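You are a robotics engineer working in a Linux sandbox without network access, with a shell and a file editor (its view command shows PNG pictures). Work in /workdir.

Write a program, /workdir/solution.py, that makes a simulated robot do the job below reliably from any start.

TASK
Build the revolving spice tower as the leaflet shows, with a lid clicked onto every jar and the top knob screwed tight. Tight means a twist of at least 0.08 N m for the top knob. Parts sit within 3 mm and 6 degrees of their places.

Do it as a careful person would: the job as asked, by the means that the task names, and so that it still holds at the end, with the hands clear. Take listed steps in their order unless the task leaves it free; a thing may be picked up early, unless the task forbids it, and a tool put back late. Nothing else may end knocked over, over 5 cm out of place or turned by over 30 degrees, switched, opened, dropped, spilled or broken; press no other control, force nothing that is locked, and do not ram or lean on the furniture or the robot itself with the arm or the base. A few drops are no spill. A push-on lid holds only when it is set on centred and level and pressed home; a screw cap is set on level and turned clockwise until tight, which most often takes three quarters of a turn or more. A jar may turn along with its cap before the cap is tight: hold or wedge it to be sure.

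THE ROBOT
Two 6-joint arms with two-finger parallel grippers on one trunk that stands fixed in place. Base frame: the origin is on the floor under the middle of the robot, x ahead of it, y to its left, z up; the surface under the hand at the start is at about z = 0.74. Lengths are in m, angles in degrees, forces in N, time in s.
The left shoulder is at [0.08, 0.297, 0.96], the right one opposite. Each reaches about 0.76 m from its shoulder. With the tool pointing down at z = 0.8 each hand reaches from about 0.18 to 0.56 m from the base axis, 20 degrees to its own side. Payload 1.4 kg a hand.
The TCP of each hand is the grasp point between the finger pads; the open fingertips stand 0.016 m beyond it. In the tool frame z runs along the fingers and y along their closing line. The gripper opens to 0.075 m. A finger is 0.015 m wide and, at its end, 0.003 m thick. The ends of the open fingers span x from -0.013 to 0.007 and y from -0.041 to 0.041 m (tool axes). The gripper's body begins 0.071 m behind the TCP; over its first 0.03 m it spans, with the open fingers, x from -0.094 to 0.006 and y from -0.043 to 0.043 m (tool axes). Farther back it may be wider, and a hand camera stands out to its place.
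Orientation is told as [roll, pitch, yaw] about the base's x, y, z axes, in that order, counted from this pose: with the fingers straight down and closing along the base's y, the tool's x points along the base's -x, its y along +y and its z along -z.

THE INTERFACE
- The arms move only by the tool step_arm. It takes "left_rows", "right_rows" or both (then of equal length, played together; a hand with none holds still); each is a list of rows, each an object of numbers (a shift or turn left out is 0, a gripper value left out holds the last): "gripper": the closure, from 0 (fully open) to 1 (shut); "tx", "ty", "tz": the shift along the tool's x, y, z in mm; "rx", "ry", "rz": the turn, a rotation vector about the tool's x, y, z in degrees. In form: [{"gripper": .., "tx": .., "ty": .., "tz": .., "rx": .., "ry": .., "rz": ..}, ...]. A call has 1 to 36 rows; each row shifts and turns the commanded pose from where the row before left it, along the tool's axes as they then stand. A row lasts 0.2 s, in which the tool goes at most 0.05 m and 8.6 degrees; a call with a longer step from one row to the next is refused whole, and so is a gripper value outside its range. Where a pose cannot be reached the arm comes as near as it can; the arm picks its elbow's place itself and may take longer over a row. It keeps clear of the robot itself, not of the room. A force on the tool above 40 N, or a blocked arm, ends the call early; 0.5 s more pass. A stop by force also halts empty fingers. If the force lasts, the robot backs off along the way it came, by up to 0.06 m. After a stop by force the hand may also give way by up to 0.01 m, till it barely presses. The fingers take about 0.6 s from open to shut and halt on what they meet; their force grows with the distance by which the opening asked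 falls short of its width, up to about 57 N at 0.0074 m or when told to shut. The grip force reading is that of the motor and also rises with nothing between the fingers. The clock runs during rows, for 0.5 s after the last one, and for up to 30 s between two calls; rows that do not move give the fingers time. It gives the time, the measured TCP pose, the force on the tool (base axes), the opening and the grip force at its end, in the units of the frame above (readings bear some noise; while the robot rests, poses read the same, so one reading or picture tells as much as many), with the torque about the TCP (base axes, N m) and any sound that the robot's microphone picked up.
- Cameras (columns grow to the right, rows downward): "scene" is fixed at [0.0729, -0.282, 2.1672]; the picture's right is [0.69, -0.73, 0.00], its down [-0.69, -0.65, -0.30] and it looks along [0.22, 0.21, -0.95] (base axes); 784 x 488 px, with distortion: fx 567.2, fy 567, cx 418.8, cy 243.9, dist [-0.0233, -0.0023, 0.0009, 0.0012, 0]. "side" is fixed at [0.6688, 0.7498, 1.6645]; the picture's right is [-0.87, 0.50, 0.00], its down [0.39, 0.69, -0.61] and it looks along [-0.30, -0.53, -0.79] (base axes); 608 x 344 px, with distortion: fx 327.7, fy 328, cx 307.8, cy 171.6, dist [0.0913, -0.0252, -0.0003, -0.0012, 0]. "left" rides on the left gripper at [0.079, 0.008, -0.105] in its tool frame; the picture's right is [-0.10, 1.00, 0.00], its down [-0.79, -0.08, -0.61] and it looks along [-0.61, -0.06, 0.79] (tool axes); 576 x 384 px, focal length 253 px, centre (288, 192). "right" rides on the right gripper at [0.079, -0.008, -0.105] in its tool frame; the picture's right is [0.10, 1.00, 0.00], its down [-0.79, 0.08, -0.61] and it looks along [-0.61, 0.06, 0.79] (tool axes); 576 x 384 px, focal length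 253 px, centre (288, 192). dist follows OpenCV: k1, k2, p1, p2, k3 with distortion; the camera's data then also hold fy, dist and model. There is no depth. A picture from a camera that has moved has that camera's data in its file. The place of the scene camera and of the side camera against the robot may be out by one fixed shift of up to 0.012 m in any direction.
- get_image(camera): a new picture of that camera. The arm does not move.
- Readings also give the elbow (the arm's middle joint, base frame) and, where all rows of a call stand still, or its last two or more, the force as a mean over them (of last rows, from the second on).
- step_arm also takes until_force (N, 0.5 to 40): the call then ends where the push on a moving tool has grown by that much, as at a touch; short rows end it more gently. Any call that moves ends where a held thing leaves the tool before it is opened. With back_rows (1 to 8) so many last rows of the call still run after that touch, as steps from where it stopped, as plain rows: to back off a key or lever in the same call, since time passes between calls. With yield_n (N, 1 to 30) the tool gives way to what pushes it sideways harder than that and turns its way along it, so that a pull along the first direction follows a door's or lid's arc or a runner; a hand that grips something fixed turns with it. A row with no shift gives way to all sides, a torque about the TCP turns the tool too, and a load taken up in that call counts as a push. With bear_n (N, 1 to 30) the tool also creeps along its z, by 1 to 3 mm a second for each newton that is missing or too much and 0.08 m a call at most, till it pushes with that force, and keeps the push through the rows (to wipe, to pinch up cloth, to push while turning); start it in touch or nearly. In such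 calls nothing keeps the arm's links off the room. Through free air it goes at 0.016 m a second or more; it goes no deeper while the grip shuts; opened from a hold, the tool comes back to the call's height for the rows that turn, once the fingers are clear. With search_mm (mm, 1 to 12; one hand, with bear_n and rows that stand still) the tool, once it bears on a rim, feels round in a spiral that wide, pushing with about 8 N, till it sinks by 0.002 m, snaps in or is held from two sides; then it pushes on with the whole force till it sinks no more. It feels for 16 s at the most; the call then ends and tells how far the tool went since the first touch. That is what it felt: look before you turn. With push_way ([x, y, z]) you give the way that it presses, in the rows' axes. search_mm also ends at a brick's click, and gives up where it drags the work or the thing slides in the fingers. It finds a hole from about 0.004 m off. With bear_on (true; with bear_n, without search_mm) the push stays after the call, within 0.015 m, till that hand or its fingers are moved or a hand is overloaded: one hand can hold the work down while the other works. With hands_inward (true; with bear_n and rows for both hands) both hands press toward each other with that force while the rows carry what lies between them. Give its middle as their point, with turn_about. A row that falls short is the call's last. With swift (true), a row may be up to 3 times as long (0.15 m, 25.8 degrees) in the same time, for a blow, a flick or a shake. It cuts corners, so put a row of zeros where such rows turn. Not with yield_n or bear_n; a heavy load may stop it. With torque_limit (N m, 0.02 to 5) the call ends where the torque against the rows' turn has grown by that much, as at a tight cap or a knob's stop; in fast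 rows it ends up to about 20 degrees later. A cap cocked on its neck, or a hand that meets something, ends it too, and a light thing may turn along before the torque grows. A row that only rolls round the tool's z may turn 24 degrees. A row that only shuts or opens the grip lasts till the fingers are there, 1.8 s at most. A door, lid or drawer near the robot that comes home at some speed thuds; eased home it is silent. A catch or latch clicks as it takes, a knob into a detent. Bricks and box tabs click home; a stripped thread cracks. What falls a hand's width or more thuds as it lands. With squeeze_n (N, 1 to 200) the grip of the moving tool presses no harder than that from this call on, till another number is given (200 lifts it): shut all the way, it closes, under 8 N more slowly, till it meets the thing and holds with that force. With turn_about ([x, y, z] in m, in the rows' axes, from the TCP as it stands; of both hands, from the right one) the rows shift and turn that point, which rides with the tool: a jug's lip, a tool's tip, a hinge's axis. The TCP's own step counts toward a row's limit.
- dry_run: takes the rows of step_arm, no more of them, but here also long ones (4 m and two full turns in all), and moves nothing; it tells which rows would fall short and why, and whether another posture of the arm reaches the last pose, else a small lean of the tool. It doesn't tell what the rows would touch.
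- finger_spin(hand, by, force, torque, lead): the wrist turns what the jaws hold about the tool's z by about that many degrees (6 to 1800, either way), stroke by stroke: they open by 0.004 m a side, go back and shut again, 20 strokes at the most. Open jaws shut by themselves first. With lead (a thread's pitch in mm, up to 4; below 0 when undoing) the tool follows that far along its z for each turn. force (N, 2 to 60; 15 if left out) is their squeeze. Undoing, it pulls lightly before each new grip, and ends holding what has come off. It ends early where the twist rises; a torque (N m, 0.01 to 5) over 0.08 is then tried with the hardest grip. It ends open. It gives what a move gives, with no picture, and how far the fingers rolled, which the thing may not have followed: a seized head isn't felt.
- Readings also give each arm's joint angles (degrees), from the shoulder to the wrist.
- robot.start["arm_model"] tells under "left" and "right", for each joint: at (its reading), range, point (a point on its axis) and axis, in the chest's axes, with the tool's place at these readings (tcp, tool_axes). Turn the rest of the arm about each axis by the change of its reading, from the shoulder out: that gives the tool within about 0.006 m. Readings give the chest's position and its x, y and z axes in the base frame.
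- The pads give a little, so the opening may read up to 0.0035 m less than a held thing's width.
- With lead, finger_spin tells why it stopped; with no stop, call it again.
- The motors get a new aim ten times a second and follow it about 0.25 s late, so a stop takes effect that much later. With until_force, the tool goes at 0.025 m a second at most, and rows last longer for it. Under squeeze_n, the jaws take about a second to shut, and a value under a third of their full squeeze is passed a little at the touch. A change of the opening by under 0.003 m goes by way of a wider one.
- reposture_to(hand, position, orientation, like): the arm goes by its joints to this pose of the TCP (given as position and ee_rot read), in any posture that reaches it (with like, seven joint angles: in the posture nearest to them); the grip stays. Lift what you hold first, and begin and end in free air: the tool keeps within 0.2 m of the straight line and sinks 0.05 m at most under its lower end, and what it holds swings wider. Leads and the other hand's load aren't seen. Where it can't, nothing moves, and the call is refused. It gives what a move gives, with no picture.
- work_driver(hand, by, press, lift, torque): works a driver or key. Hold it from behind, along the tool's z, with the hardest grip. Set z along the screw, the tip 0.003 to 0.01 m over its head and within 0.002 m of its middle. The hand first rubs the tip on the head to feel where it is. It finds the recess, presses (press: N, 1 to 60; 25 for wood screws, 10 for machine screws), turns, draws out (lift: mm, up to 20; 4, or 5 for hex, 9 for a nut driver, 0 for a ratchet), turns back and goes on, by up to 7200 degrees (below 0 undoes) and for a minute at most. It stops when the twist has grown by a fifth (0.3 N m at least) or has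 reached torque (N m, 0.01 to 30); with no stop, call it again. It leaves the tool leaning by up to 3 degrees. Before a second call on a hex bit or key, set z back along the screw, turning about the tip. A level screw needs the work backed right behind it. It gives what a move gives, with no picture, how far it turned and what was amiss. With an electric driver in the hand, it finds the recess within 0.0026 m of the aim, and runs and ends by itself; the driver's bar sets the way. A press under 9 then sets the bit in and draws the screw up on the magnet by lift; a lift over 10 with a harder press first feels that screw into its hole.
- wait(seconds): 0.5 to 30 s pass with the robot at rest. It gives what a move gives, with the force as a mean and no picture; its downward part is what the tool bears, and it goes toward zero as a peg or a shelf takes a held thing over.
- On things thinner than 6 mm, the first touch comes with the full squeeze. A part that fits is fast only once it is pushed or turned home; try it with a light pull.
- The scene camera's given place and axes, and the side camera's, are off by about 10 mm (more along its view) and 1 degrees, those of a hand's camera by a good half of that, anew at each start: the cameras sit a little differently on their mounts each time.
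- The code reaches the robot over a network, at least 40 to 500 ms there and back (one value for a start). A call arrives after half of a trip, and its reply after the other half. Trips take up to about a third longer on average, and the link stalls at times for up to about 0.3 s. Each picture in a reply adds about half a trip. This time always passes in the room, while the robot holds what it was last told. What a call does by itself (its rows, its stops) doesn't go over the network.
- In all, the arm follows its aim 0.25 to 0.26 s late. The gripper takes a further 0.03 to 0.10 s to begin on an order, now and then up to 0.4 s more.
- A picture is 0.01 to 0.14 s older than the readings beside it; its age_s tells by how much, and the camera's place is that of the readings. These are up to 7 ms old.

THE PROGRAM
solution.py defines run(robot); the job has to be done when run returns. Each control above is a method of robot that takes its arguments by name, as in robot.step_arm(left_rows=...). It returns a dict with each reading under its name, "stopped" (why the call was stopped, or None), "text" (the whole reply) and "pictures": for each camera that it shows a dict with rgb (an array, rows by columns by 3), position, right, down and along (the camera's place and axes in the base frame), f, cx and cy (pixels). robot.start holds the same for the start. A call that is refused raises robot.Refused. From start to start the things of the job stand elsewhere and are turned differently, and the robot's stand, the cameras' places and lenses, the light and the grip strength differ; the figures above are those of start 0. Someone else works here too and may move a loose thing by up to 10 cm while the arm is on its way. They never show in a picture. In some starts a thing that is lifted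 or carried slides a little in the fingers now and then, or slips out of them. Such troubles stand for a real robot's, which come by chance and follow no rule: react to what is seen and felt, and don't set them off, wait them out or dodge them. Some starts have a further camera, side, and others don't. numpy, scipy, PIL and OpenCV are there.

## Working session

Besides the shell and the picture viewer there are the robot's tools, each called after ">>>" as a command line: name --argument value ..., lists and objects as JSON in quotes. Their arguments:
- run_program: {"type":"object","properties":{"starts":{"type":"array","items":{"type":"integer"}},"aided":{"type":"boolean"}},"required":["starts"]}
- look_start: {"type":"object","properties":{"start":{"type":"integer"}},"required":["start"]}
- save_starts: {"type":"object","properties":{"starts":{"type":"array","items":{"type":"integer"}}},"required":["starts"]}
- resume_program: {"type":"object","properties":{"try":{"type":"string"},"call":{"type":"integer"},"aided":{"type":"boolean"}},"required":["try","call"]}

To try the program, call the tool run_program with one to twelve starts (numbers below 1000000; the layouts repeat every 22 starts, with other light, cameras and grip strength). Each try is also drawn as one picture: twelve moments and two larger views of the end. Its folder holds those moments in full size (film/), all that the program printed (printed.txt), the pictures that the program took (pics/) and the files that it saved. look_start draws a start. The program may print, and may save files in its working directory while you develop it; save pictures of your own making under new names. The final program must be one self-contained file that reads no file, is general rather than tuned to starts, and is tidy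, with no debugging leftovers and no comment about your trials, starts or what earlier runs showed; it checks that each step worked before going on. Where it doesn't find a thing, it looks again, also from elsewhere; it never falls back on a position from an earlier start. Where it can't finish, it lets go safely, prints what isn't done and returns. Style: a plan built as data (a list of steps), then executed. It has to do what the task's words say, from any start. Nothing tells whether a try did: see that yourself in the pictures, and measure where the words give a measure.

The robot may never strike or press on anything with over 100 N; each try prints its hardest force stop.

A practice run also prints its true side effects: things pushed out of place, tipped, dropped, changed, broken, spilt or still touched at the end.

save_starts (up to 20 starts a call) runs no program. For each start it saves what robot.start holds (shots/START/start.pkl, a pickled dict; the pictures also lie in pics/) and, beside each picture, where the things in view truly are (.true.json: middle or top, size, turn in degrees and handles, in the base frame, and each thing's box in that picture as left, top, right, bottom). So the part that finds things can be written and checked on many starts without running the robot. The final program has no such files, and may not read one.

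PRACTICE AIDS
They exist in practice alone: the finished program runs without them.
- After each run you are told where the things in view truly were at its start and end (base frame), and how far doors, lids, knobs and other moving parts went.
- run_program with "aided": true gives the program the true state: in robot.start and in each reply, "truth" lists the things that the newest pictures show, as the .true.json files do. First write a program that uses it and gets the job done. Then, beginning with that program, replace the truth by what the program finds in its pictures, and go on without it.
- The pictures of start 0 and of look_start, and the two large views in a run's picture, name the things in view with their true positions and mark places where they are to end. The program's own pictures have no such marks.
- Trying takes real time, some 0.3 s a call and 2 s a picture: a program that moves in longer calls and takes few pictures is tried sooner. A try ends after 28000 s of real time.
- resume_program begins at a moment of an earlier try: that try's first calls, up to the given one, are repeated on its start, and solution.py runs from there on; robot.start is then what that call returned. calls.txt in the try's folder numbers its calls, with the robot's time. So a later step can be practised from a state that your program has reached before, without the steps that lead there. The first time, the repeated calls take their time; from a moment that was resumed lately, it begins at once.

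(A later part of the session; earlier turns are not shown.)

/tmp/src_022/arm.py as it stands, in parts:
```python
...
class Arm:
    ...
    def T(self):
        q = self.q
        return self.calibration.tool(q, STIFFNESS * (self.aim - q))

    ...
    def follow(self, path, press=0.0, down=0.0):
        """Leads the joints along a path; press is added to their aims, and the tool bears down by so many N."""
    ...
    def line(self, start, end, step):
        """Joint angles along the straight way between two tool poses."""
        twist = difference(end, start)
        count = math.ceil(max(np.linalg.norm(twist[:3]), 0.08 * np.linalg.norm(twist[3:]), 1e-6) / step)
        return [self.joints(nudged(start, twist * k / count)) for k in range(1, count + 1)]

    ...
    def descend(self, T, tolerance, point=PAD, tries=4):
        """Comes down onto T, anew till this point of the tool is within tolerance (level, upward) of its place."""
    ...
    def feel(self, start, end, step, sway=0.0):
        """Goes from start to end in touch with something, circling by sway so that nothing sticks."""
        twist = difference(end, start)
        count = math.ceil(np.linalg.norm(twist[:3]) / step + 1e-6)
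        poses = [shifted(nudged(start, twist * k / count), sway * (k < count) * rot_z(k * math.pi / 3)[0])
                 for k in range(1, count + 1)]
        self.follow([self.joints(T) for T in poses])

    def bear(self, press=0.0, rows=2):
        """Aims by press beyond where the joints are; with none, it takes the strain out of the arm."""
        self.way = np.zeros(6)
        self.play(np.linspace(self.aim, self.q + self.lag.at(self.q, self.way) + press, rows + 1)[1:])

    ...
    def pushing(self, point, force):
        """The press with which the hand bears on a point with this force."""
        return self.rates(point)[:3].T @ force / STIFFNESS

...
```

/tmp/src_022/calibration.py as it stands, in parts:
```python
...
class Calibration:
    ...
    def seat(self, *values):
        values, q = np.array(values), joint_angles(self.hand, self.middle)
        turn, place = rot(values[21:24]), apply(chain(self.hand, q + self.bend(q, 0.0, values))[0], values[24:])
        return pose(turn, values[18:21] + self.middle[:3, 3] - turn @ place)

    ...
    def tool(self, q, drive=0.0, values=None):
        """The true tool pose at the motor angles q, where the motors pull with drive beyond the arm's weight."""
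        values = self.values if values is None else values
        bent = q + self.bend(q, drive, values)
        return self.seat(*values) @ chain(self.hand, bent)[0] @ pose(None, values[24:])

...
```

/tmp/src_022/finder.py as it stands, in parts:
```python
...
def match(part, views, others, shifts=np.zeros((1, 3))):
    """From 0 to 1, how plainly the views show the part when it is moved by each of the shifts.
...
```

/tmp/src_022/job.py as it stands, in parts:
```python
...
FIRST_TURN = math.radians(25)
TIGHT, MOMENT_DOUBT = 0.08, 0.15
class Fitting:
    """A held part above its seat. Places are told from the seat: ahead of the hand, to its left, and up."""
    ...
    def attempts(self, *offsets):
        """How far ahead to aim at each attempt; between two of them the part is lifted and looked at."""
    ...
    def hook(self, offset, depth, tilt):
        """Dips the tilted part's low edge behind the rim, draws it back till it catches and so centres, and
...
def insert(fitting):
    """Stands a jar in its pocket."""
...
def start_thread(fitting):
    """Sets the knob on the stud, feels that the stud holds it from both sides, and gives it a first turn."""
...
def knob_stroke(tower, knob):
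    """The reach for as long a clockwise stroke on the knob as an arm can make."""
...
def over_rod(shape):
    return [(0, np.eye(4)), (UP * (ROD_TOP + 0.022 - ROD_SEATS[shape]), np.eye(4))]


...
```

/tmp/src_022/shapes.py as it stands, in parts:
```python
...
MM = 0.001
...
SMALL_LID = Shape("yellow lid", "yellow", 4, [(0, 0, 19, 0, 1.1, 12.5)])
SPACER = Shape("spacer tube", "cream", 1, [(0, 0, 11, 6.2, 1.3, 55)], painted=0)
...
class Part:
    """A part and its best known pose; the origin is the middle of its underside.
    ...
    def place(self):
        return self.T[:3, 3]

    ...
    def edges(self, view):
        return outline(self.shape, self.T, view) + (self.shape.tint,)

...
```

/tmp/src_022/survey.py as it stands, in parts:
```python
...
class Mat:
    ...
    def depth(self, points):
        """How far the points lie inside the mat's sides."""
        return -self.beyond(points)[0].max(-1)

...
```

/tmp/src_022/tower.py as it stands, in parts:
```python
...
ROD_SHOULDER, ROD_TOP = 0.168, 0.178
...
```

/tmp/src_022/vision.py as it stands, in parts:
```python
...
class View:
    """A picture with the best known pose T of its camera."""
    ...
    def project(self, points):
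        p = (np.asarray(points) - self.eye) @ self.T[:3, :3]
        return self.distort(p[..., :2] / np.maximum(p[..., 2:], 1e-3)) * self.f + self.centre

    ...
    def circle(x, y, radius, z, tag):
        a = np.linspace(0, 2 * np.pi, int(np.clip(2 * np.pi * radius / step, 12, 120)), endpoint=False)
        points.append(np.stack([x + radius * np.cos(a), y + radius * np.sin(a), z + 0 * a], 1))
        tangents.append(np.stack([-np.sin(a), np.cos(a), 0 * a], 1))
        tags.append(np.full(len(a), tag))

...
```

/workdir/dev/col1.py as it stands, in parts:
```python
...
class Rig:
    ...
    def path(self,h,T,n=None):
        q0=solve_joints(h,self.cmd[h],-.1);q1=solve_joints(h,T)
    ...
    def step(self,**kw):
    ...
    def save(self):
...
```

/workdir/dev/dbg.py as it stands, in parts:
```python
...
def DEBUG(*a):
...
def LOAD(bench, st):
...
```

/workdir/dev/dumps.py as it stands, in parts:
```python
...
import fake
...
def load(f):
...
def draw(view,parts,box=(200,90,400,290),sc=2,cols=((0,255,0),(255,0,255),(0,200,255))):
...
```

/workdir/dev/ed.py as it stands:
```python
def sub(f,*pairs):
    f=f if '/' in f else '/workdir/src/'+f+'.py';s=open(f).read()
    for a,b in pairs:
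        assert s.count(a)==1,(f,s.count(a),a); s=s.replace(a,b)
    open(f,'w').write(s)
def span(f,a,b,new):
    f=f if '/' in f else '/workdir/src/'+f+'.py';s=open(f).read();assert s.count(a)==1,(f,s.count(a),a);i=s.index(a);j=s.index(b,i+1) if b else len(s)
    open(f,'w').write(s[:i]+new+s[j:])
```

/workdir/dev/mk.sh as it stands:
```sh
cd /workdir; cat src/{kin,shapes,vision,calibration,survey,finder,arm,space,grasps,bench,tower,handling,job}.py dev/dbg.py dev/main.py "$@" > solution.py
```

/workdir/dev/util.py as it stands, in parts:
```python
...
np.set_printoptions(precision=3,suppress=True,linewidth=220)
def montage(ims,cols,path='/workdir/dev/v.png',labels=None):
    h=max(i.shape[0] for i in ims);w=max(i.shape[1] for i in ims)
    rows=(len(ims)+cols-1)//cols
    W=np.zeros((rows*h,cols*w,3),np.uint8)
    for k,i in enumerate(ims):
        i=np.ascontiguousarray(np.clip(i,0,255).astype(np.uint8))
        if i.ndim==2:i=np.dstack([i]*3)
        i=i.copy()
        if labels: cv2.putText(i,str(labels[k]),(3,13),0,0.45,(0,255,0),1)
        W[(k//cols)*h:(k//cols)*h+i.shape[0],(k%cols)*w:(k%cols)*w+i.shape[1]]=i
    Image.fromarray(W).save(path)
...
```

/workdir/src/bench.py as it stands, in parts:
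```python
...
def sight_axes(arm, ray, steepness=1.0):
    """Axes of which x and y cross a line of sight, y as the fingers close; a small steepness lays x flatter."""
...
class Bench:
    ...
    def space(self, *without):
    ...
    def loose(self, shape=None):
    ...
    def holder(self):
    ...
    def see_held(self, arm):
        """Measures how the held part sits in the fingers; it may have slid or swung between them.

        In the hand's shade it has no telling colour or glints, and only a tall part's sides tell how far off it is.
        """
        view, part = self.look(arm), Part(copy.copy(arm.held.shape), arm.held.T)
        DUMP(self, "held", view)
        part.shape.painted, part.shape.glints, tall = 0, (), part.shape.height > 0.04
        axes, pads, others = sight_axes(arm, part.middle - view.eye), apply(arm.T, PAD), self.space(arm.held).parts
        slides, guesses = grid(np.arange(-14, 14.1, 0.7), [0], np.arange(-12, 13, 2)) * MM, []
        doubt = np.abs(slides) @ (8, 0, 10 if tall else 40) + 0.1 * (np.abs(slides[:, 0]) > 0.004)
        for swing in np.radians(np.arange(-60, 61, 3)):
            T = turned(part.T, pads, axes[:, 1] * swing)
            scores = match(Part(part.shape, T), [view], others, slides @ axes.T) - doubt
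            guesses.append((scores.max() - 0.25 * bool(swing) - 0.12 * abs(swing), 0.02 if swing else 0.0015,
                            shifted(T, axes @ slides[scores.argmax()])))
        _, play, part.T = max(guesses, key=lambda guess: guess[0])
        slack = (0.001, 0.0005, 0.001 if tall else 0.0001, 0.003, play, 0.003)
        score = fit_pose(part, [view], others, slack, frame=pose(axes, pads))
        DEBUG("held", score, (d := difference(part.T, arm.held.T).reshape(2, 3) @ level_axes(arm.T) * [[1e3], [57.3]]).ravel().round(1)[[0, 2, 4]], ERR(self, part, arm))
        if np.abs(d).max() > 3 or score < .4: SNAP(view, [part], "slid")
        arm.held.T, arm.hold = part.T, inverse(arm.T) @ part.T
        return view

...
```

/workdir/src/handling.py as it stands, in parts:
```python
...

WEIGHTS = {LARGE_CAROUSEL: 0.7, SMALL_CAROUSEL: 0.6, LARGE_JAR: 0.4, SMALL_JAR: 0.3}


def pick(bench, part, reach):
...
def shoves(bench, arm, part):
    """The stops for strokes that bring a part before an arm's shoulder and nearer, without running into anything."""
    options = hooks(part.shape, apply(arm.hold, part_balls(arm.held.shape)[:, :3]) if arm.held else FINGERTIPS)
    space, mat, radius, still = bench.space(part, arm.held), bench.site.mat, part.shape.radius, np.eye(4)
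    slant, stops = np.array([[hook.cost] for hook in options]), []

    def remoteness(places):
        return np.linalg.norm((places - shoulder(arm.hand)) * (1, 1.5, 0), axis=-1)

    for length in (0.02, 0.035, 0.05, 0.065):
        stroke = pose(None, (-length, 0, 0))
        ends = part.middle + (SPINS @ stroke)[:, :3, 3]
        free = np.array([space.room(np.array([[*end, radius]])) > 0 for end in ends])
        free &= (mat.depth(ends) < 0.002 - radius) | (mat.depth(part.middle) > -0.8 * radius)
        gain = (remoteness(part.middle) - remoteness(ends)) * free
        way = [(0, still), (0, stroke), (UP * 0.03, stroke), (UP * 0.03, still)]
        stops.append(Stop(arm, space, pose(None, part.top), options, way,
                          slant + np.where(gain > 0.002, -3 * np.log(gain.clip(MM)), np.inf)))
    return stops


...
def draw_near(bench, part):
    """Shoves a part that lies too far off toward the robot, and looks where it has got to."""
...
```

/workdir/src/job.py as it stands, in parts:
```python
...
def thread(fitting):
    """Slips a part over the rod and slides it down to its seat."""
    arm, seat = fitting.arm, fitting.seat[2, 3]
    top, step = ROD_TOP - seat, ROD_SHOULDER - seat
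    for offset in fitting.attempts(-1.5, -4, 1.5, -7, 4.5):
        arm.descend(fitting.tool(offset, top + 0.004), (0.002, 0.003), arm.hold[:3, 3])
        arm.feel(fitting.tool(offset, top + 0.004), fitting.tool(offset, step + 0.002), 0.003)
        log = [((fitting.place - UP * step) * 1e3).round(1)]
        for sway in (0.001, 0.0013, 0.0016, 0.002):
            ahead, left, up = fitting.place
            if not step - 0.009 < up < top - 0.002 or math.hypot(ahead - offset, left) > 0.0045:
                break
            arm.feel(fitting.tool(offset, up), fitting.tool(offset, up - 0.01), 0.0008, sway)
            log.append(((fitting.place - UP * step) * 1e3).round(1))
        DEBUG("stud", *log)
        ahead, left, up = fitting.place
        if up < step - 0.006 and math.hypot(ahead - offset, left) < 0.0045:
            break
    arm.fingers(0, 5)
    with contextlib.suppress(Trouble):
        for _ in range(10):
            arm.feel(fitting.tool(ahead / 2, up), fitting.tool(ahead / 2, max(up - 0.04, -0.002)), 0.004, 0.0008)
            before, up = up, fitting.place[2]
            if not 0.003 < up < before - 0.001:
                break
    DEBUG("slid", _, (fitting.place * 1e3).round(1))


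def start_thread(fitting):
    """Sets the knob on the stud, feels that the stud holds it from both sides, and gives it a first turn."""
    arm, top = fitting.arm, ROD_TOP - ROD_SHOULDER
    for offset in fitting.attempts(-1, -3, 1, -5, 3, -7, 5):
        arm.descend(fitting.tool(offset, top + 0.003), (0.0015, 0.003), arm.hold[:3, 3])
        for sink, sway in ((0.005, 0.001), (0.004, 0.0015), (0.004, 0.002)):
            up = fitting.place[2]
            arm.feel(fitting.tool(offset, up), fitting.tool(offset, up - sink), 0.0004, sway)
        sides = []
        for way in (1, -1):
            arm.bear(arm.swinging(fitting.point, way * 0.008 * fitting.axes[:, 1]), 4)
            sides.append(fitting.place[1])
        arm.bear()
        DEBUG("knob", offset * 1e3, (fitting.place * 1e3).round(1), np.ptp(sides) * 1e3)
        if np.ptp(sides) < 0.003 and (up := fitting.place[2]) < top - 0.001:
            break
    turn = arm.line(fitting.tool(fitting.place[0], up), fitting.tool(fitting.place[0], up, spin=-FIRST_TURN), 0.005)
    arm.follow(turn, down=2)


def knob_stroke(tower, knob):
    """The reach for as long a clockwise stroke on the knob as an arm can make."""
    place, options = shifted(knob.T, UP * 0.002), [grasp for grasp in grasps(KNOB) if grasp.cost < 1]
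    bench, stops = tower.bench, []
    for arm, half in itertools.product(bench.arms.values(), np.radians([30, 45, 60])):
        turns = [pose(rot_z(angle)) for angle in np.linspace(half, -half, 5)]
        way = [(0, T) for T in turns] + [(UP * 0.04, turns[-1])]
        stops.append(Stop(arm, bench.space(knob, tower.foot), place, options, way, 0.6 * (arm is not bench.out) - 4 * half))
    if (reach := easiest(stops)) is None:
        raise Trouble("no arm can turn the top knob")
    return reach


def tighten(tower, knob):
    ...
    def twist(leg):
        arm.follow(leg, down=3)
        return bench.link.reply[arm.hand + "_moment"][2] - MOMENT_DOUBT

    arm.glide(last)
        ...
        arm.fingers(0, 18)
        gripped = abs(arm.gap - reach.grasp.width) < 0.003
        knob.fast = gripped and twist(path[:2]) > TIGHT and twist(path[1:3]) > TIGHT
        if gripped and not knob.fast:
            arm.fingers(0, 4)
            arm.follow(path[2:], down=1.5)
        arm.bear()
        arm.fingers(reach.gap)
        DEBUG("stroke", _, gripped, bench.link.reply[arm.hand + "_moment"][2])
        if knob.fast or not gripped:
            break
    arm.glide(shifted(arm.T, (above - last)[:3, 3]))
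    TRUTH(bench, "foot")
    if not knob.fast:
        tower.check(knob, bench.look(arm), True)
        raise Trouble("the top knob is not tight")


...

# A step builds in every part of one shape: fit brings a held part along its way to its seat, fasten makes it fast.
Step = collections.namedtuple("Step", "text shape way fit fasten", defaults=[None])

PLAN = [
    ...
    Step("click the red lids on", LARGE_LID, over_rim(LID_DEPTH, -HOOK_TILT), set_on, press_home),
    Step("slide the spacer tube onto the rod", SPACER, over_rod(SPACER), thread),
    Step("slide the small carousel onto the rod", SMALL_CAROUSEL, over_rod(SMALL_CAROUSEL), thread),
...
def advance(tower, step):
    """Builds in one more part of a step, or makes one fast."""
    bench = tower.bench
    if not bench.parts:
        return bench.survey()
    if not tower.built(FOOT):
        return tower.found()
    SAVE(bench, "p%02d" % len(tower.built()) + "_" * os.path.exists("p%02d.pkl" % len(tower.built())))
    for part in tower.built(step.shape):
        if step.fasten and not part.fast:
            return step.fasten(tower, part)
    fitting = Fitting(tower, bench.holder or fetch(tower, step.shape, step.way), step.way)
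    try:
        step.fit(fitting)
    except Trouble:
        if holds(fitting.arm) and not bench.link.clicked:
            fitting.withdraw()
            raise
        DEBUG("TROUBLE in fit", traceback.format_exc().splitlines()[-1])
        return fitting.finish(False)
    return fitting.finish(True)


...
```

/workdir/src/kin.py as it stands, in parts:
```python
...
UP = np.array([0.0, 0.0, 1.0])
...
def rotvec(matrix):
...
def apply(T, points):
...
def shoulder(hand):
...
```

```bash
cd /workdir; ls runs/023_start124 | tr '\n' ' '; cat dev/sn.py; sed -n 1,125p src/survey.py
```

```text
calls.txt d0092_loose.pkl d0100_held.pkl d0105_held.pkl d0105_tower.pkl d0143_tower.pkl d0148_loose.pkl d0154_held.pkl d0162_held.pkl d0170_loose.pkl d0189_loose.pkl d0195_held.pkl d0226_held.pkl d0234_loose.pkl d0302_loose.pkl film film.png lag.pkl log.txt p01.pkl pics printed.txt s0105_above_large_carousel.jpg s0143_placed_large_carousel.jpg s0148_hover.jpg s0150_far.jpg s0213_drag.jpg s0218_drag.jpg s0268_drag.jpg s0273_drag.jpg s0311_drag.jpg s0316_drag.jpg s0350_drag.jpg s0355_drag.jpg search0248.pkl search0292.pkl search0334.pkl search0373.pkl solution.py import sys;sys.path.insert(0,'/workdir/dev')
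from util import *
# usage: sn.py run cols scale x0 y0 x1 y1 pattern...
run=sys.argv[1];cols=int(sys.argv[2]);sc=float(sys.argv[3]);x0,y0,x1,y1=map(int,sys.argv[4:8])
fs=[f for p in sys.argv[8:] for f in sorted(glob.glob(f'/workdir/runs/{run}/{p}'))]
montage([cv2.resize(np.array(Image.open(f).convert('RGB'))[y0:y1,x0:x1],None,fx=sc,fy=sc,interpolation=cv2.INTER_AREA if sc<1 else cv2.INTER_CUBIC) for f in fs],cols,labels=['/'.join(f.split('/')[3:])[4:] for f in fs])

# ---------------------------------------------------------------- making all cameras agree

FIRM = 1e-5


class Mat:
    """The grey mat; T is the middle of its top."""

    HALF = np.array([0.15, 0.38])

    def __init__(self, T):
        self.T = T

    def edges(self, view):
        eye = apply(inverse(self.T), view.eye)
        corners = np.array([(1, -1, 0), (-1, -1, 0), (-1, 1, 0), (1, 1, 0)]) * (*self.HALF, 0)
        points, tangents = [], []
        for a, b in zip(corners, np.roll(corners, -1, 0)):
            from_outside = np.cross(b - a, eye - a)[2] > 0
            points.append(np.linspace(a, b, 42)[1:-1] + from_outside * UP * (TABLE_Z - MAT_Z))
            tangents.append(np.tile(unit(b - a), (40, 1)))
        return np.vstack(points), np.vstack(tangents), np.full(160, RIM), np.float32(TINTS["mat"])

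    def in_sight(self, view):
        return True

    def beyond(self, points):
        local = (np.asarray(points)[..., :2] - self.T[:2, 3]) @ self.T[:2, :2]
        return np.abs(local) - self.HALF, np.sign(local)

    def depth(self, points):
        """How far the points lie inside the mat's sides."""
        return -self.beyond(points)[0].max(-1)

    def outward(self, point):
        """The level direction that leads from the mat to a point near its edge."""
        beyond, sign = self.beyond(point)
        return self.T[:3, :2] @ unit(sign * (np.maximum(beyond, 0) + 1e-6 * (beyond == beyond.max())))


class Sighting:
    """Points of a thing, and the lines (pixel place and normal) on which a view shows them."""

    def __init__(self, view, thing, points, uv, normals, noise):
        self.view, self.thing, self.points, self.uv, self.normals, self.noise = view, thing, points, uv, normals, noise

    def misses(self):
        """The misses in pixels, and how they grow with a nudge of the camera and of the thing."""
        points = apply(self.thing.T, self.points)
        slope = self.view.slopes(points, self.normals)
        return (((self.view.project(points) - self.uv) * self.normals).sum(1),
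                -np.hstack([slope, np.cross(points - self.view.eye, slope)]),
                np.hstack([slope, np.cross(points - self.thing.T[:3, 3], slope)]))


def open_edges(view, thing, others):
    """The edges of a thing that nothing hides: points, pixel places, normals, kinds and tint."""
    points, tangents, kinds, tint = thing.edges(view)
    world = apply(thing.T, points)
    uv, normals = view.normals(world, tangents @ thing.T[:3, :3].T)
    keep = view.shows(uv)
    rays = unit(world - view.eye)
    for other in others:
        if other is not thing and keep.any():
            near = np.linalg.norm(np.cross(rays, other.middle - view.eye), axis=1) < other.shape.radius + other.shape.height / 2
            if near.any():
                keep[near] &= ~hidden(other.shape, other.T, world[near], view.eye, MM)
    return points[keep], uv[keep], normals[keep], kinds[keep], tint


def sight(view, thing, others, reach):
    """Finds a thing's edges within reach pixels of where they are expected; None if too few show."""
    if not thing.in_sight(view):
        return None
    points, uv, normals, kinds, tint = open_edges(view, thing, others)
    if len(points) < 8:
        return None
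    offset, contrast = find_edges(view, uv, normals, kinds, tint, reach)
    keep = contrast > 4
    if keep.sum() < 8:
        return None
    noise = np.hypot(0.4, 6 / contrast[keep]) * max(1.0, keep.sum() / 40) ** 0.25
    return Sighting(view, thing, points[keep], (uv + offset[:, None] * normals)[keep], normals[keep], noise)


def lid_blobs(view):
    """The shape and pixel place of every whole blob with a lid's colour and size."""
    found = []
    for shape in (LARGE_LID, SMALL_LID):
        mask = (colour_share(view.image, shape.colour) > 0.5).astype(np.uint8)
        mask = cv2.morphologyEx(mask, cv2.MORPH_OPEN, np.ones((3, 3)))
        for contour in cv2.findContours(mask, cv2.RETR_EXTERNAL, cv2.CHAIN_APPROX_NONE)[0]:
            uv = contour[:, 0].astype(float)
            if len(uv) < 20 or not view.shows(uv).all() or (view.rays(uv)[:, 2] > -0.45).any():
                continue
            flat = view.on_plane(uv, MAT_Z + 0.004)[:, :2].astype(np.float32)
            middle, sides, _ = cv2.minAreaRect(flat / MM)
            sides = np.array(sides) * MM / (2 * shape.radius)
            if sides.min() > 0.75 and sides.max() < 1.6 and cv2.contourArea(flat) > 1.9 * shape.radius ** 2:
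                found.append((shape, view.project([middle[0] * MM, middle[1] * MM, MAT_Z + 0.004])))
    return found


def find_mat(view):
    """The grey mat, from the overhead view."""
    step = 0.003
    xs, ys = np.arange(0.1, 0.85, step), np.arange(-0.75, 0.75, step)
    uv = view.project(grid(xs, ys, [MAT_Z]).reshape(len(xs), len(ys), 3))
    warm = cv2.GaussianBlur(warmth(sample(view.image, uv)), (0, 0), 1)
    slope = np.hypot(*np.gradient(warm))
    best = (0, None)
    for limit in np.arange(-0.05, 0.25, 0.02):
        mask = cv2.morphologyEx(((warm < limit) & view.shows(uv)).astype(np.uint8), cv2.MORPH_OPEN, np.ones((9, 9)))
        for contour in cv2.findContours(mask, cv2.RETR_EXTERNAL, cv2.CHAIN_APPROX_NONE)[0]:
            box = cv2.minAreaRect(contour)
            short, long = np.sort(box[1]) * step
            if 0.25 < short < 0.35 and 0.65 < long < 0.85:
                corners = cv2.boxPoints(box)
                on_sides = np.mean([abs(cv2.pointPolygonTest(corners, (float(u), float(v)), True)) < 2
                                    for u, v in contour[::8, 0]])
                filled = cv2.contourArea(cv2.convexHull(contour)) / np.prod(box[1])
                sharp = np.median(slope[contour[:, 0, 1], contour[:, 0, 0]])
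                best = max(best, (on_sides * sharp * filled ** 4, corners), key=lambda b: b[0])
    if best[1] is None:
```

```bash
cd /workdir/dev; cat > /tmp/m.py <<'EOF'
import sys;sys.path.insert(0,'/workdir/dev')
from dumps import *
from dumps import _b as b
st=pickle.load(open('/workdir/runs/023_start124/search0373.pkl','rb'));LOAD(b,st)
mat=b.site.mat;print(mat.T[:3,3]*1e3,np.degrees(rotvec(mat.T[:3,:3])),[round(float(mat.depth(np.array([x,y,0])))*1e3,1) for x,y in((.733,.241),(.738,.234),(.751,.182),(.769,.138))])
out=[]
for d in st['views'][:3]:
    v=View.__new__(View);v.__dict__.update(d);v.image=v.image.astype(np.float32)
    o=v.image.clip(0,255).astype(np.uint8).copy()
    for w in v.project(apply(mat.T,mat.edges(v)[0])):
        if np.abs(w).max()<2000: cv2.circle(o,(int(w[0]),int(w[1])),1,(0,255,0),-1)
    out.append(o)
out.append(cv2.resize(np.array(Image.open('/workdir/runs/023_start124/s0316_drag.jpg')),(576,384)))
Image.fromarray(np.vstack([np.hstack(out[:2]),np.hstack(out[2:])])).save('/workdir/dev/v.png')
EOF
python3 /tmp/m.py
```

```text
[ 560.35 -110.82  749.  ] [ 0.    0.   -0.05] [-22.3, -27.3, -40.4, -58.4]
```

View /workdir/dev/v.png

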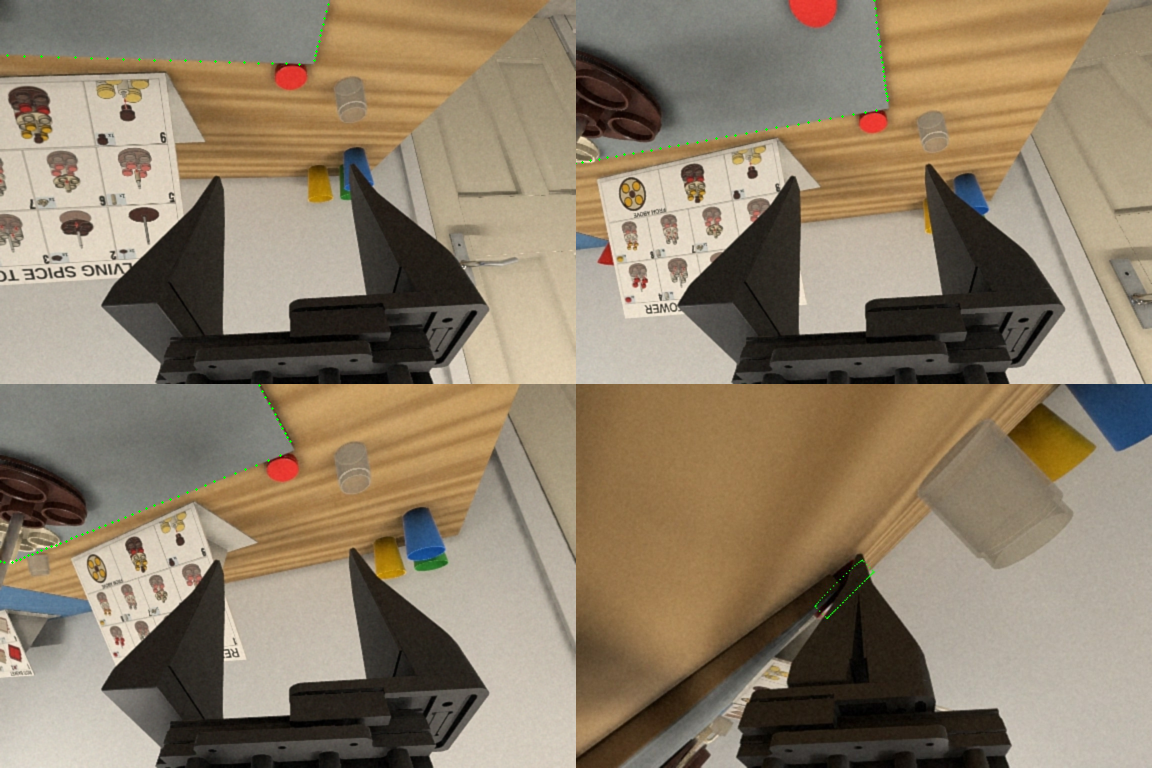

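```bash
cd /workdir; cat > /tmp/e2.py <<'EOF'
import sys; sys.path.insert(0,'/workdir/dev')
from ed import *
sub('handling',("slant, stops = np.array([[hook.cost] for hook in options]), []","slant, free, stops = np.array([[hook.cost] for hook in options]), True, []"),
("for length in (0.02, 0.035, 0.05, 0.065):","for length in (0.01, 0.02, 0.035, 0.05, 0.065):"),
("        free = np.array([space.room","        free &= np.array([space.room"))
span('job','def start_thread(','def knob_stroke(','''def start_thread(fitting):
    """Sets the knob on the stud and gives it a first turn, till a light pull tells that the thread has caught."""
    arm, top = fitting.arm, ROD_TOP - ROD_SHOULDER
    for offset in fitting.attempts(1, -0.5, 2.5, -2, 4):
        arm.descend(fitting.tool(offset, top + 0.003), (0.0015, 0.003), arm.hold[:3, 3])
        for sink, sway in ((0.005, 0.001), (0.004, 0.0015), (0.004, 0.002)):
            up = fitting.place[2]
            arm.feel(fitting.tool(offset, up), fitting.tool(offset, up - sink), 0.0004, sway)
        arm.bear()
        ahead, _, up = fitting.place
        arm.follow(arm.line(fitting.tool(ahead, up), fitting.tool(ahead, up, spin=-FIRST_TURN), 0.005), down=2)
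        for force in (0, 2, 3):
            arm.bear(arm.pushing(fitting.point, UP * force), 3)
        DEBUG("knob", offset * 1e3, round(up * 1e3, 1), (fitting.place * 1e3).round(1))
        if fitting.place[2] < min(top + 0.002, up + 0.004):
            return


''')
sub('job',('''        return bench.link.reply[arm.hand + "_moment"][2] - MOMENT_DOUBT
''','''        DEBUG("twist", bench.link.reply[arm.hand + "_moment"][2])
        return bench.link.reply[arm.hand + "_moment"][2] - MOMENT_DOUBT
'''),('''        DEBUG("stroke", _, gripped, bench.link.reply[arm.hand + "_moment"][2])
''',''))
EOF
python3 /tmp/e2.py; cat dev/hk.py; for r in runs/019_* runs/022_* runs/023_*; do grep -E "plan (large car|small car|spacer)|stud" $r/log.txt | awk '/plan/{if(n)print name,lean,n;name=$3" "$4;lean=$NF;n=0} /stud/{n++} END{if(n)print name,lean,n}' | tr -d ')]' | tr '\n' ';'; echo; done
```

```text
import sys,glob,re,collections
# attempts per fitting, by part and lean
R=collections.defaultdict(list)
for f in sorted(sum((glob.glob('/workdir/runs/%s*/log.txt'%a) for a in sys.argv[1:]),[])):
    n=0
    for l in open(f):
        if m:=re.match(r'\d+ plan (.*?) \[.*\[\(\'\w+\', (-?\d+), (-?\d+), (-?\d+)\)\]',l): name,lean=m[1],int(m[4])
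        elif re.match(r'\d+ (hook|stud|knob) ',l): n+=1
        elif ' placed ' in l: R[name.split()[-1],lean//8*8].append(n);n=0
for k in sorted(R): print(k,''.join(map(str,sorted(R[k]))))
large carousel 44 1;spacer tube 65 1;small carousel 44 1;
large carousel 36 1;spacer tube 44 1;small carousel 44 1;
large carousel 36 1;spacer tube 43 1;small carousel 36 1;
large carousel 52 1;spacer tube 48 1;small carousel 48 1;
large carousel 36 1;spacer tube 60 1;small carousel 28 1;
large carousel 48 1;
large carousel 36 1;spacer tube 44 1;small carousel 28 1;
large carousel 48 1;
large carousel 36 1;spacer tube 48 1;small carousel 56 1;
large carousel 60 1;spacer tube 44 1;small carousel 44 1;
large carousel 40 1;spacer tube 44 1;small carousel 64 5;
large carousel 36 1;spacer tube 61 1;small carousel 48 1;
large carousel 36 1;spacer tube 48 2;small carousel 40 1;
large carousel 56 1;spacer tube 76 1;small carousel 52 1;
large carousel 40 1;spacer tube 48 1;small carousel 36 1;
large carousel 36 1;
large carousel 48 1;
large carousel 48 1;spacer tube 48 1;small carousel 48 6;
```

```bash
cd /workdir; cat > /tmp/e3.py <<'EOF'
import sys; sys.path.insert(0,'/workdir/dev')
from ed import *
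sub('job',("attempts(-1.5, -4, 1.5, -7, 4.5)","attempts(-1.5, -2, 0, -4, 2.5, -6.5)"),
('''# A step builds in every part of one shape: fit brings a held part along its way to its seat, fasten makes it fast.
Step = collections.namedtuple("Step", "text shape way fit fasten", defaults=[None])''',
'''# A step builds in every part of one shape: fit brings a held part along its way to its seat, fasten makes it
# fast, and first is done before a part is fetched.
Step = collections.namedtuple("Step", "text shape way fit fasten first", defaults=[None, None])'''),
("SPACER, over_rod(SPACER), thread)","SPACER, over_rod(SPACER), thread, first=gather_lids)"),
('''    fitting = Fitting(tower, bench.holder or''','''    if step.first and not bench.holder:
        step.first(bench)
    fitting = Fitting(tower, bench.holder or'''))
open('/workdir/src/handling.py','a').write('''

def gather_lids(bench):
    """Draws far yellow lids near while the spacer tube is still free to rake them with."""
    shoulders = [apply(arm.calibration.seat(*arm.calibration.values), shoulder(hand)) for hand, arm in bench.arms.items()]
    for _ in range(4):
        far = [lid for lid in bench.loose(SMALL_LID) if np.linalg.norm((lid.place - shoulders)[:, :2], axis=1).min() > FAR]
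        if far:
            draw_near(bench, far[0])
''')
sub('handling',("SMALL_JAR: 0.3}\n","SMALL_JAR: 0.3}\nFAR = 0.715\n"))
EOF
python3 /tmp/e3.py; bash dev/mk.sh; grep -nE "^(8[6-9]|9[0-3])[0-9] " runs/022_start101/log.txt | cut -c1-170 | head -30; cat dev/h3.py; cat dev/h4.py | head -30
```

```text
236:866 tower 0.601 [ 0.9  0.3  1.  -0.3]
237:876 swept [-0.2  2.2 -0.4]
238:880 tower 0.61 [-0.   0.9 -1.  -3.3]
239:880 plan small jar [ 0.25 -0.08  0.74] [-0.31 -0.01  0.95] 4.445 [('left', 48, 32, 48)]
240:893 hover small jar 0.558 [ 1.3 -0.8  0.1]
241:896 descend [[0.5, -2.3, -1.5]]
242:898 grip 34.8 36.0
243:900 held 0.782 [1.2 0.7 0.1] err [-1.  1.  1.] 18/19
244:909 held 0.669 [9.4 1.5 0.1] err [-7. -0. -4.] 13/12
245:909 TROUBLE the small jar has slid in the fingers ['__init__', 'look']
246:909 === saved p15_ call 427
247:912 held 0.676 [0.3 0.  0.1] err [-7. -0. -4.] 13/12
248:912 tower 0.571 [-0.2  0.1  0.8  0. ]
249:916 descend [[-0.4, -1.6, -0.4]]
250:922 hook 1.13 [ 5.6 -1.6  7.4] [ 4.4 -0.6  5.6] [2.6 0.2 5.5] -> [4.3 1.  0.9]
251:926 held 0.573 [0.1 0.1 0.1] err [-8. -1. -1.] 2/1
252:926 tower 0.629 [ 0.7  0.5 -0.4 -3. ]
253:930 descend [[0.7, -0.8, 0.4]]
254:934 hook 1.14 [ 6.7 -0.8  8.2] [ 5.1 -0.1  6.3] [4.3 1.  6.5] no catch
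255:937 held 0.643 [-0.3 -0.1  0. ] err [-7. -1. -3.] 13/12
256:937 tower 0.487 [-1.   0.9 -0.1 -3.3]
from dumps import *
# rerun see_held on dumps; list big changes
t0=time.time();n=0
for f in sorted(glob.glob('/workdir/runs/%s*/d*_held.pkl'%sys.argv[1])):
    b,v,st=load(f);p=b.holder.held;fake.SNAP=lambda *a:0
    s0=match(p,[v],b.space(p).parts)[0]
    b.see_held(b.holder);l=LOG[-1];n+=1
    if np.abs(l[2]).max()>3 or l[1]<.4: print(f[21:-9],p.shape.name,round(s0,2),round(l[1],2),l[2],l[3])
print(n,time.time()-t0)
from dumps import *
import util
ims=[];L=[]
for a in sys.argv[1:]:
    r,t=a.split('/');f=glob.glob('/workdir/runs/*%s/d%04d_held.pkl'%(r,int(t)))[-1]
    b,v,st=load(f);p=b.holder.held;fake.SNAP=lambda *a:0;p0=Part(p.shape,p.T)
    b.see_held(b.holder);l=LOG[-1];c=v.project(p0.middle)
    ims.append(draw(v,[p0,p],(int(c[0]-80),int(c[1]-80),int(c[0]-80)+160,int(c[1]-80)+160),2.5));L.append(a+' '+b.holder.hand+' %d'%LEAN(st['tool']))
util.montage(ims,4,labels=L)
```

```bash
cd /workdir/dev; cat > /tmp/m.py <<'EOF'
import sys;sys.path.insert(0,'/workdir/dev')
from dumps import *
import util
ims=[]
for t in (900,909):
    b,v,st=load('/workdir/runs/022_start101/d%04d_held.pkl'%t);p=b.holder.held;fake.SNAP=lambda *a:0;p0=Part(p.shape,p.T)
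    arm=b.holder
    sh=copy.copy(p.shape);sh.painted=0;sh.glints=()
    ax=sight_axes(arm,p.middle-v.eye)
    print(t,match(Part(sh,p.T),[v],b.space(p).parts,np.outer(np.arange(-4,13),ax[:,0])*MM).round(2))
    b.see_held(arm);c=v.project(p0.middle);box=(int(c[0]-75),int(c[1]-75),int(c[0]-75)+150,int(c[1]-75)+150)
    ims+=[draw(v,[],box,2.6),draw(v,[p0,p],box,2.6)]
util.montage(ims,4)
EOF
python3 /tmp/m.py; cat ../src/vision.py | sed -n 60,192p
```

```text
900 [ 0.22  0.13  0.62  0.72  0.68  0.13 -0.01 -0.03 -0.01  0.09  0.03  0.15  0.25  0.28  0.16  0.23  0.08]
909 [ 0.15  0.19  0.15  0.29  0.67  0.63  0.08 -0.06 -0.06  0.02 -0.02 -0.04 -0.01  0.1   0.15  0.18  0.16]
    @property
    def eye(self):
        return self.T[:3, 3]

    def distort(self, xy):
        if self.dist is None:
            return xy
        k1, k2, p1, p2, k3 = self.dist
        x, y = xy[..., 0], xy[..., 1]
        r2 = np.minimum(x * x + y * y, 2.0)
        scale = 1 + r2 * (k1 + r2 * (k2 + r2 * k3))
        return np.stack([x * scale + 2 * p1 * x * y + p2 * (r2 + 2 * x * x),
                         y * scale + 2 * p2 * x * y + p1 * (r2 + 2 * y * y)], -1)

    def project(self, points):
        p = (np.asarray(points) - self.eye) @ self.T[:3, :3]
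        return self.distort(p[..., :2] / np.maximum(p[..., 2:], 1e-3)) * self.f + self.centre

    def rays(self, uv):
        seen = (np.asarray(uv, float) - self.centre) / self.f
        xy = seen
        for _ in range(5):
            xy = xy + seen - self.distort(xy)
        return unit(np.concatenate([xy, np.ones_like(xy[..., :1])], -1) @ self.T[:3, :3].T)

    def on_plane(self, uv, z):
        ray = self.rays(uv)
        return self.eye + ray * (z - self.eye[2]) / np.minimum(ray[..., 2:], -1e-3)

    def shows(self, uv):
        return sample(self.free, uv) > 0.99

    def cover(self, corners):
        """Marks what lies behind the hull of these points as not shown."""
        hull = cv2.convexHull(self.project(corners).clip(-1e4, 1e4).round().astype(np.int32))
        cv2.fillConvexPoly(self.free, hull, 0)
        cv2.polylines(self.free, [hull], True, 0, 5)

    def normals(self, points, tangents):
        """Pixel places of edge points, and the normals to the left of their tangents."""
        uv = self.project(points)
        along = unit(self.project(points + 1e-5 * tangents) - uv)
        return uv, np.stack([along[..., 1], -along[..., 0]], -1)

    def slopes(self, points, normals):
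        """How many pixels an edge moves along its normal for a metre along each base axis."""
        uv = self.project(points)
        return np.stack([((self.project(points + 1e-6 * e) - uv) * normals).sum(-1) for e in np.eye(3)], -1) * 1e6


def hidden(shape, T, points, eye, pad=-0.0003):
    """Which of the points the part hides from the eye."""
    back = inverse(T)
    p = apply(back, points)[:, None, :]
    d = apply(back, eye) - p
    x, y, outer, inner, bottom, top = shape.tubes.T
    rise = np.where(np.abs(d[..., 2]) < 1e-9, 1e-9, d[..., 2])
    ta, tb = (bottom - pad - p[..., 2]) / rise, (top + pad - p[..., 2]) / rise
    t0, t1 = np.maximum(np.minimum(ta, tb), 0), np.minimum(np.maximum(ta, tb), 1)
    px, py, dx, dy = p[..., 0] - x, p[..., 1] - y, d[..., 0], d[..., 1]
    nearest = np.clip(-(px * dx + py * dy) / (dx * dx + dy * dy + 1e-12), t0, t1)
    r0, r1, least = (np.hypot(px + t * dx, py + t * dy) for t in (t0, t1, nearest))
    return ((t0 < t1) & (least < outer + pad) & (np.maximum(r0, r1) > inner - pad)).any(1)


def outline(shape, T, view, spacing=3.0):
    """The part's visible edges: points and tangents in its own frame, and the kind of each.

    On the silhouette (RIM, or PALE_RIM where the part has no telling colour) View.normals point outward.
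    """
    eye = apply(inverse(T), view.eye)
    step = spacing * np.linalg.norm(eye - UP * shape.height / 2) / view.f[0]
    points, tangents, tags = [], [], []

    def circle(x, y, radius, z, tag):
        a = np.linspace(0, 2 * np.pi, int(np.clip(2 * np.pi * radius / step, 12, 120)), endpoint=False)
        points.append(np.stack([x + radius * np.cos(a), y + radius * np.sin(a), z + 0 * a], 1))
        tangents.append(np.stack([-np.sin(a), np.cos(a), 0 * a], 1))
        tags.append(np.full(len(a), tag))

    glinting = len(shape.glints) > 0 and T[2, 2] > 0.8 and unit(eye - UP * shape.height)[2] > 0.3
    for k, (x, y, outer, inner, bottom, top) in enumerate(shape.tubes):
        for j, (radius, z) in enumerate(((outer, top), (outer, bottom), (inner, top), (inner, bottom))):
            if radius > 0 and not (glinting and z > 0.01):
                circle(x, y, radius, z, 10 * k + j)
        away = math.hypot(eye[0] - x, eye[1] - y)
        if away > outer:
            count = int((top - bottom) * away / math.hypot(away, eye[2] - top) / step)
            z = bottom + (top - bottom) * (np.arange(count) + 0.5) / max(count, 1)
            for side in (-1, 1):
                a = math.atan2(eye[1] - y, eye[0] - x) + side * math.acos(outer / away)
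                points.append(np.stack([x + outer * math.cos(a) + 0 * z, y + outer * math.sin(a) + 0 * z, z], 1))
                tangents.append(np.tile(UP, (count, 1)))
                tags.append(np.full(count, 10 * k + 4))
    for k, (radius, z) in enumerate(shape.glints if glinting else ()):
        circle(0, 0, radius, z, -1 - k)
    points, tangents, tags = np.vstack(points), np.vstack(tangents), np.concatenate(tags)
    keep = ~hidden(shape, np.eye(4), points + np.outer(tags < 0, UP * MM), eye)
    points, tangents, tags = points[keep], tangents[keep], tags[keep]
    aside = unit(np.cross(tangents, points - eye)) * step / spacing
    left, right = (hidden(shape, np.eye(4), eye + 3 * (points + s * aside - eye), eye, 0) for s in (1, -1))
    tangents[left & ~right] *= -1
    kinds = np.select([tags < 0, left == right, points[:, 2] < shape.painted], [GLINT, CREASE, RIM], PALE_RIM)
    keep = (kinds != CREASE) | (shape.colour != "glass")
    return points[keep], tangents[keep], kinds[keep]


def edge_contrast(view, uv, normals, kinds, tint):
    """How plainly the picture shows each edge at these pixel places, in grey levels."""
    contrast = np.zeros(uv.shape[:-1], np.float32)
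    glint = kinds == GLINT
    at, across = uv[..., ~glint, :], normals[~glint]
    drop = sample(view.image, at - across) - sample(view.image, at + across)
    either = drop @ EITHER_WAY
    contrast[..., ~glint] = np.where(kinds[~glint] == RIM, drop @ tint, np.hypot(either[..., 0], either[..., 1]))
    if glint.any():
        at, across = uv[..., glint, :], 2.2 * normals[glint]
        inner, middle, outer = (sample(view.image, at + k * across) @ tint for k in (-1, 0, 1))
        contrast[..., glint] = 1.5 * (middle - (inner + outer) / 2 - 0.3 * np.abs(inner - outer))
    return contrast


def find_edges(view, uv, normals, kinds, tint, reach):
    """The offset along each normal to the likeliest edge, and that edge's contrast."""
    offsets = np.arange(-reach, reach + 0.01, 0.5)
    contrast = edge_contrast(view, uv + offsets[:, None, None] * normals, normals, kinds, tint).T
    middle = contrast[:, 1:-1]
    peaks = (middle >= contrast[:, :-2]) & (middle > contrast[:, 2:])
    liking = np.sqrt(np.maximum(middle, 0)) * peaks * np.exp(-(offsets[1:-1] / reach) ** 2)
    rows, best = np.arange(len(uv)), liking.argmax(1) + 1
    a, b, c = (contrast[rows, best + k] for k in (-1, 0, 1))
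    offset = offsets[best] + 0.25 * np.clip((a - c) / np.minimum(a - 2 * b + c, -1e-6), -1, 1)
    return offset, np.where(liking.max(1) > 0, b, 0)
```

View /workdir/dev/v.png

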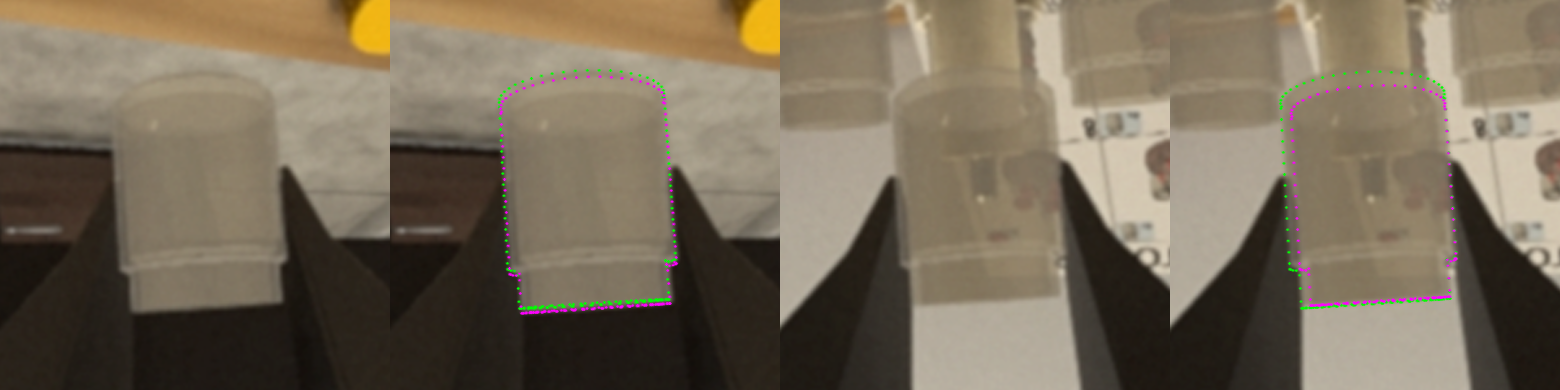

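```bash
cd /workdir; python3 - <<'EOF'
import sys; sys.path.insert(0,'/workdir/dev')
from ed import *
sub('bench',("+ 0.1 * (np.abs(slides[:, 0]) > 0.004)","+ (np.abs(slides) > 0.0041) @ (0.1, 0, 0.15)"))
EOF
bash dev/mk.sh; cd dev; timeout 550 python3 h3.py 022_start10 | cut -c1-150 & cd /workdir/dev; timeout 550 python3 h3.py 022_start9 | cut -c1-150; wait
```

```text
rt101/d1099 yellow lid 0.41 0.71 [  1.8  -3.  -15.8] 
65 13.727735042572021
rt90/d0592 red lid 0.4 0.37 [ 0.3  0.5 -0. ] err [-1. -2.  4.] 21/13
rt90/d0598 red lid 0.33 0.29 [-0.1 -0.1  0. ] err [1. 1. 4.] 14/12
rt93/d0834 small jar 0.2 0.62 [ 4.1 -2.4  0. ] err [-7. -1.  0.] 0/0
rt94/d0378 large jar 0.36 0.33 [-0. -0. -0.] err [ 2. -3.  0.] 13/13
rt94/d0782 small carousel 0.56 0.58 [ 3.8 -0.2 -0. ] err [-3.  0.  0.] 2/1
rt94/d1281 top knob 0.44 0.38 [ 0.7  1.8 -0. ] 
rt94/d1286 top knob 0.43 0.4 [ 0.1  0.2 -0.1] 
186 42.90126371383667
```

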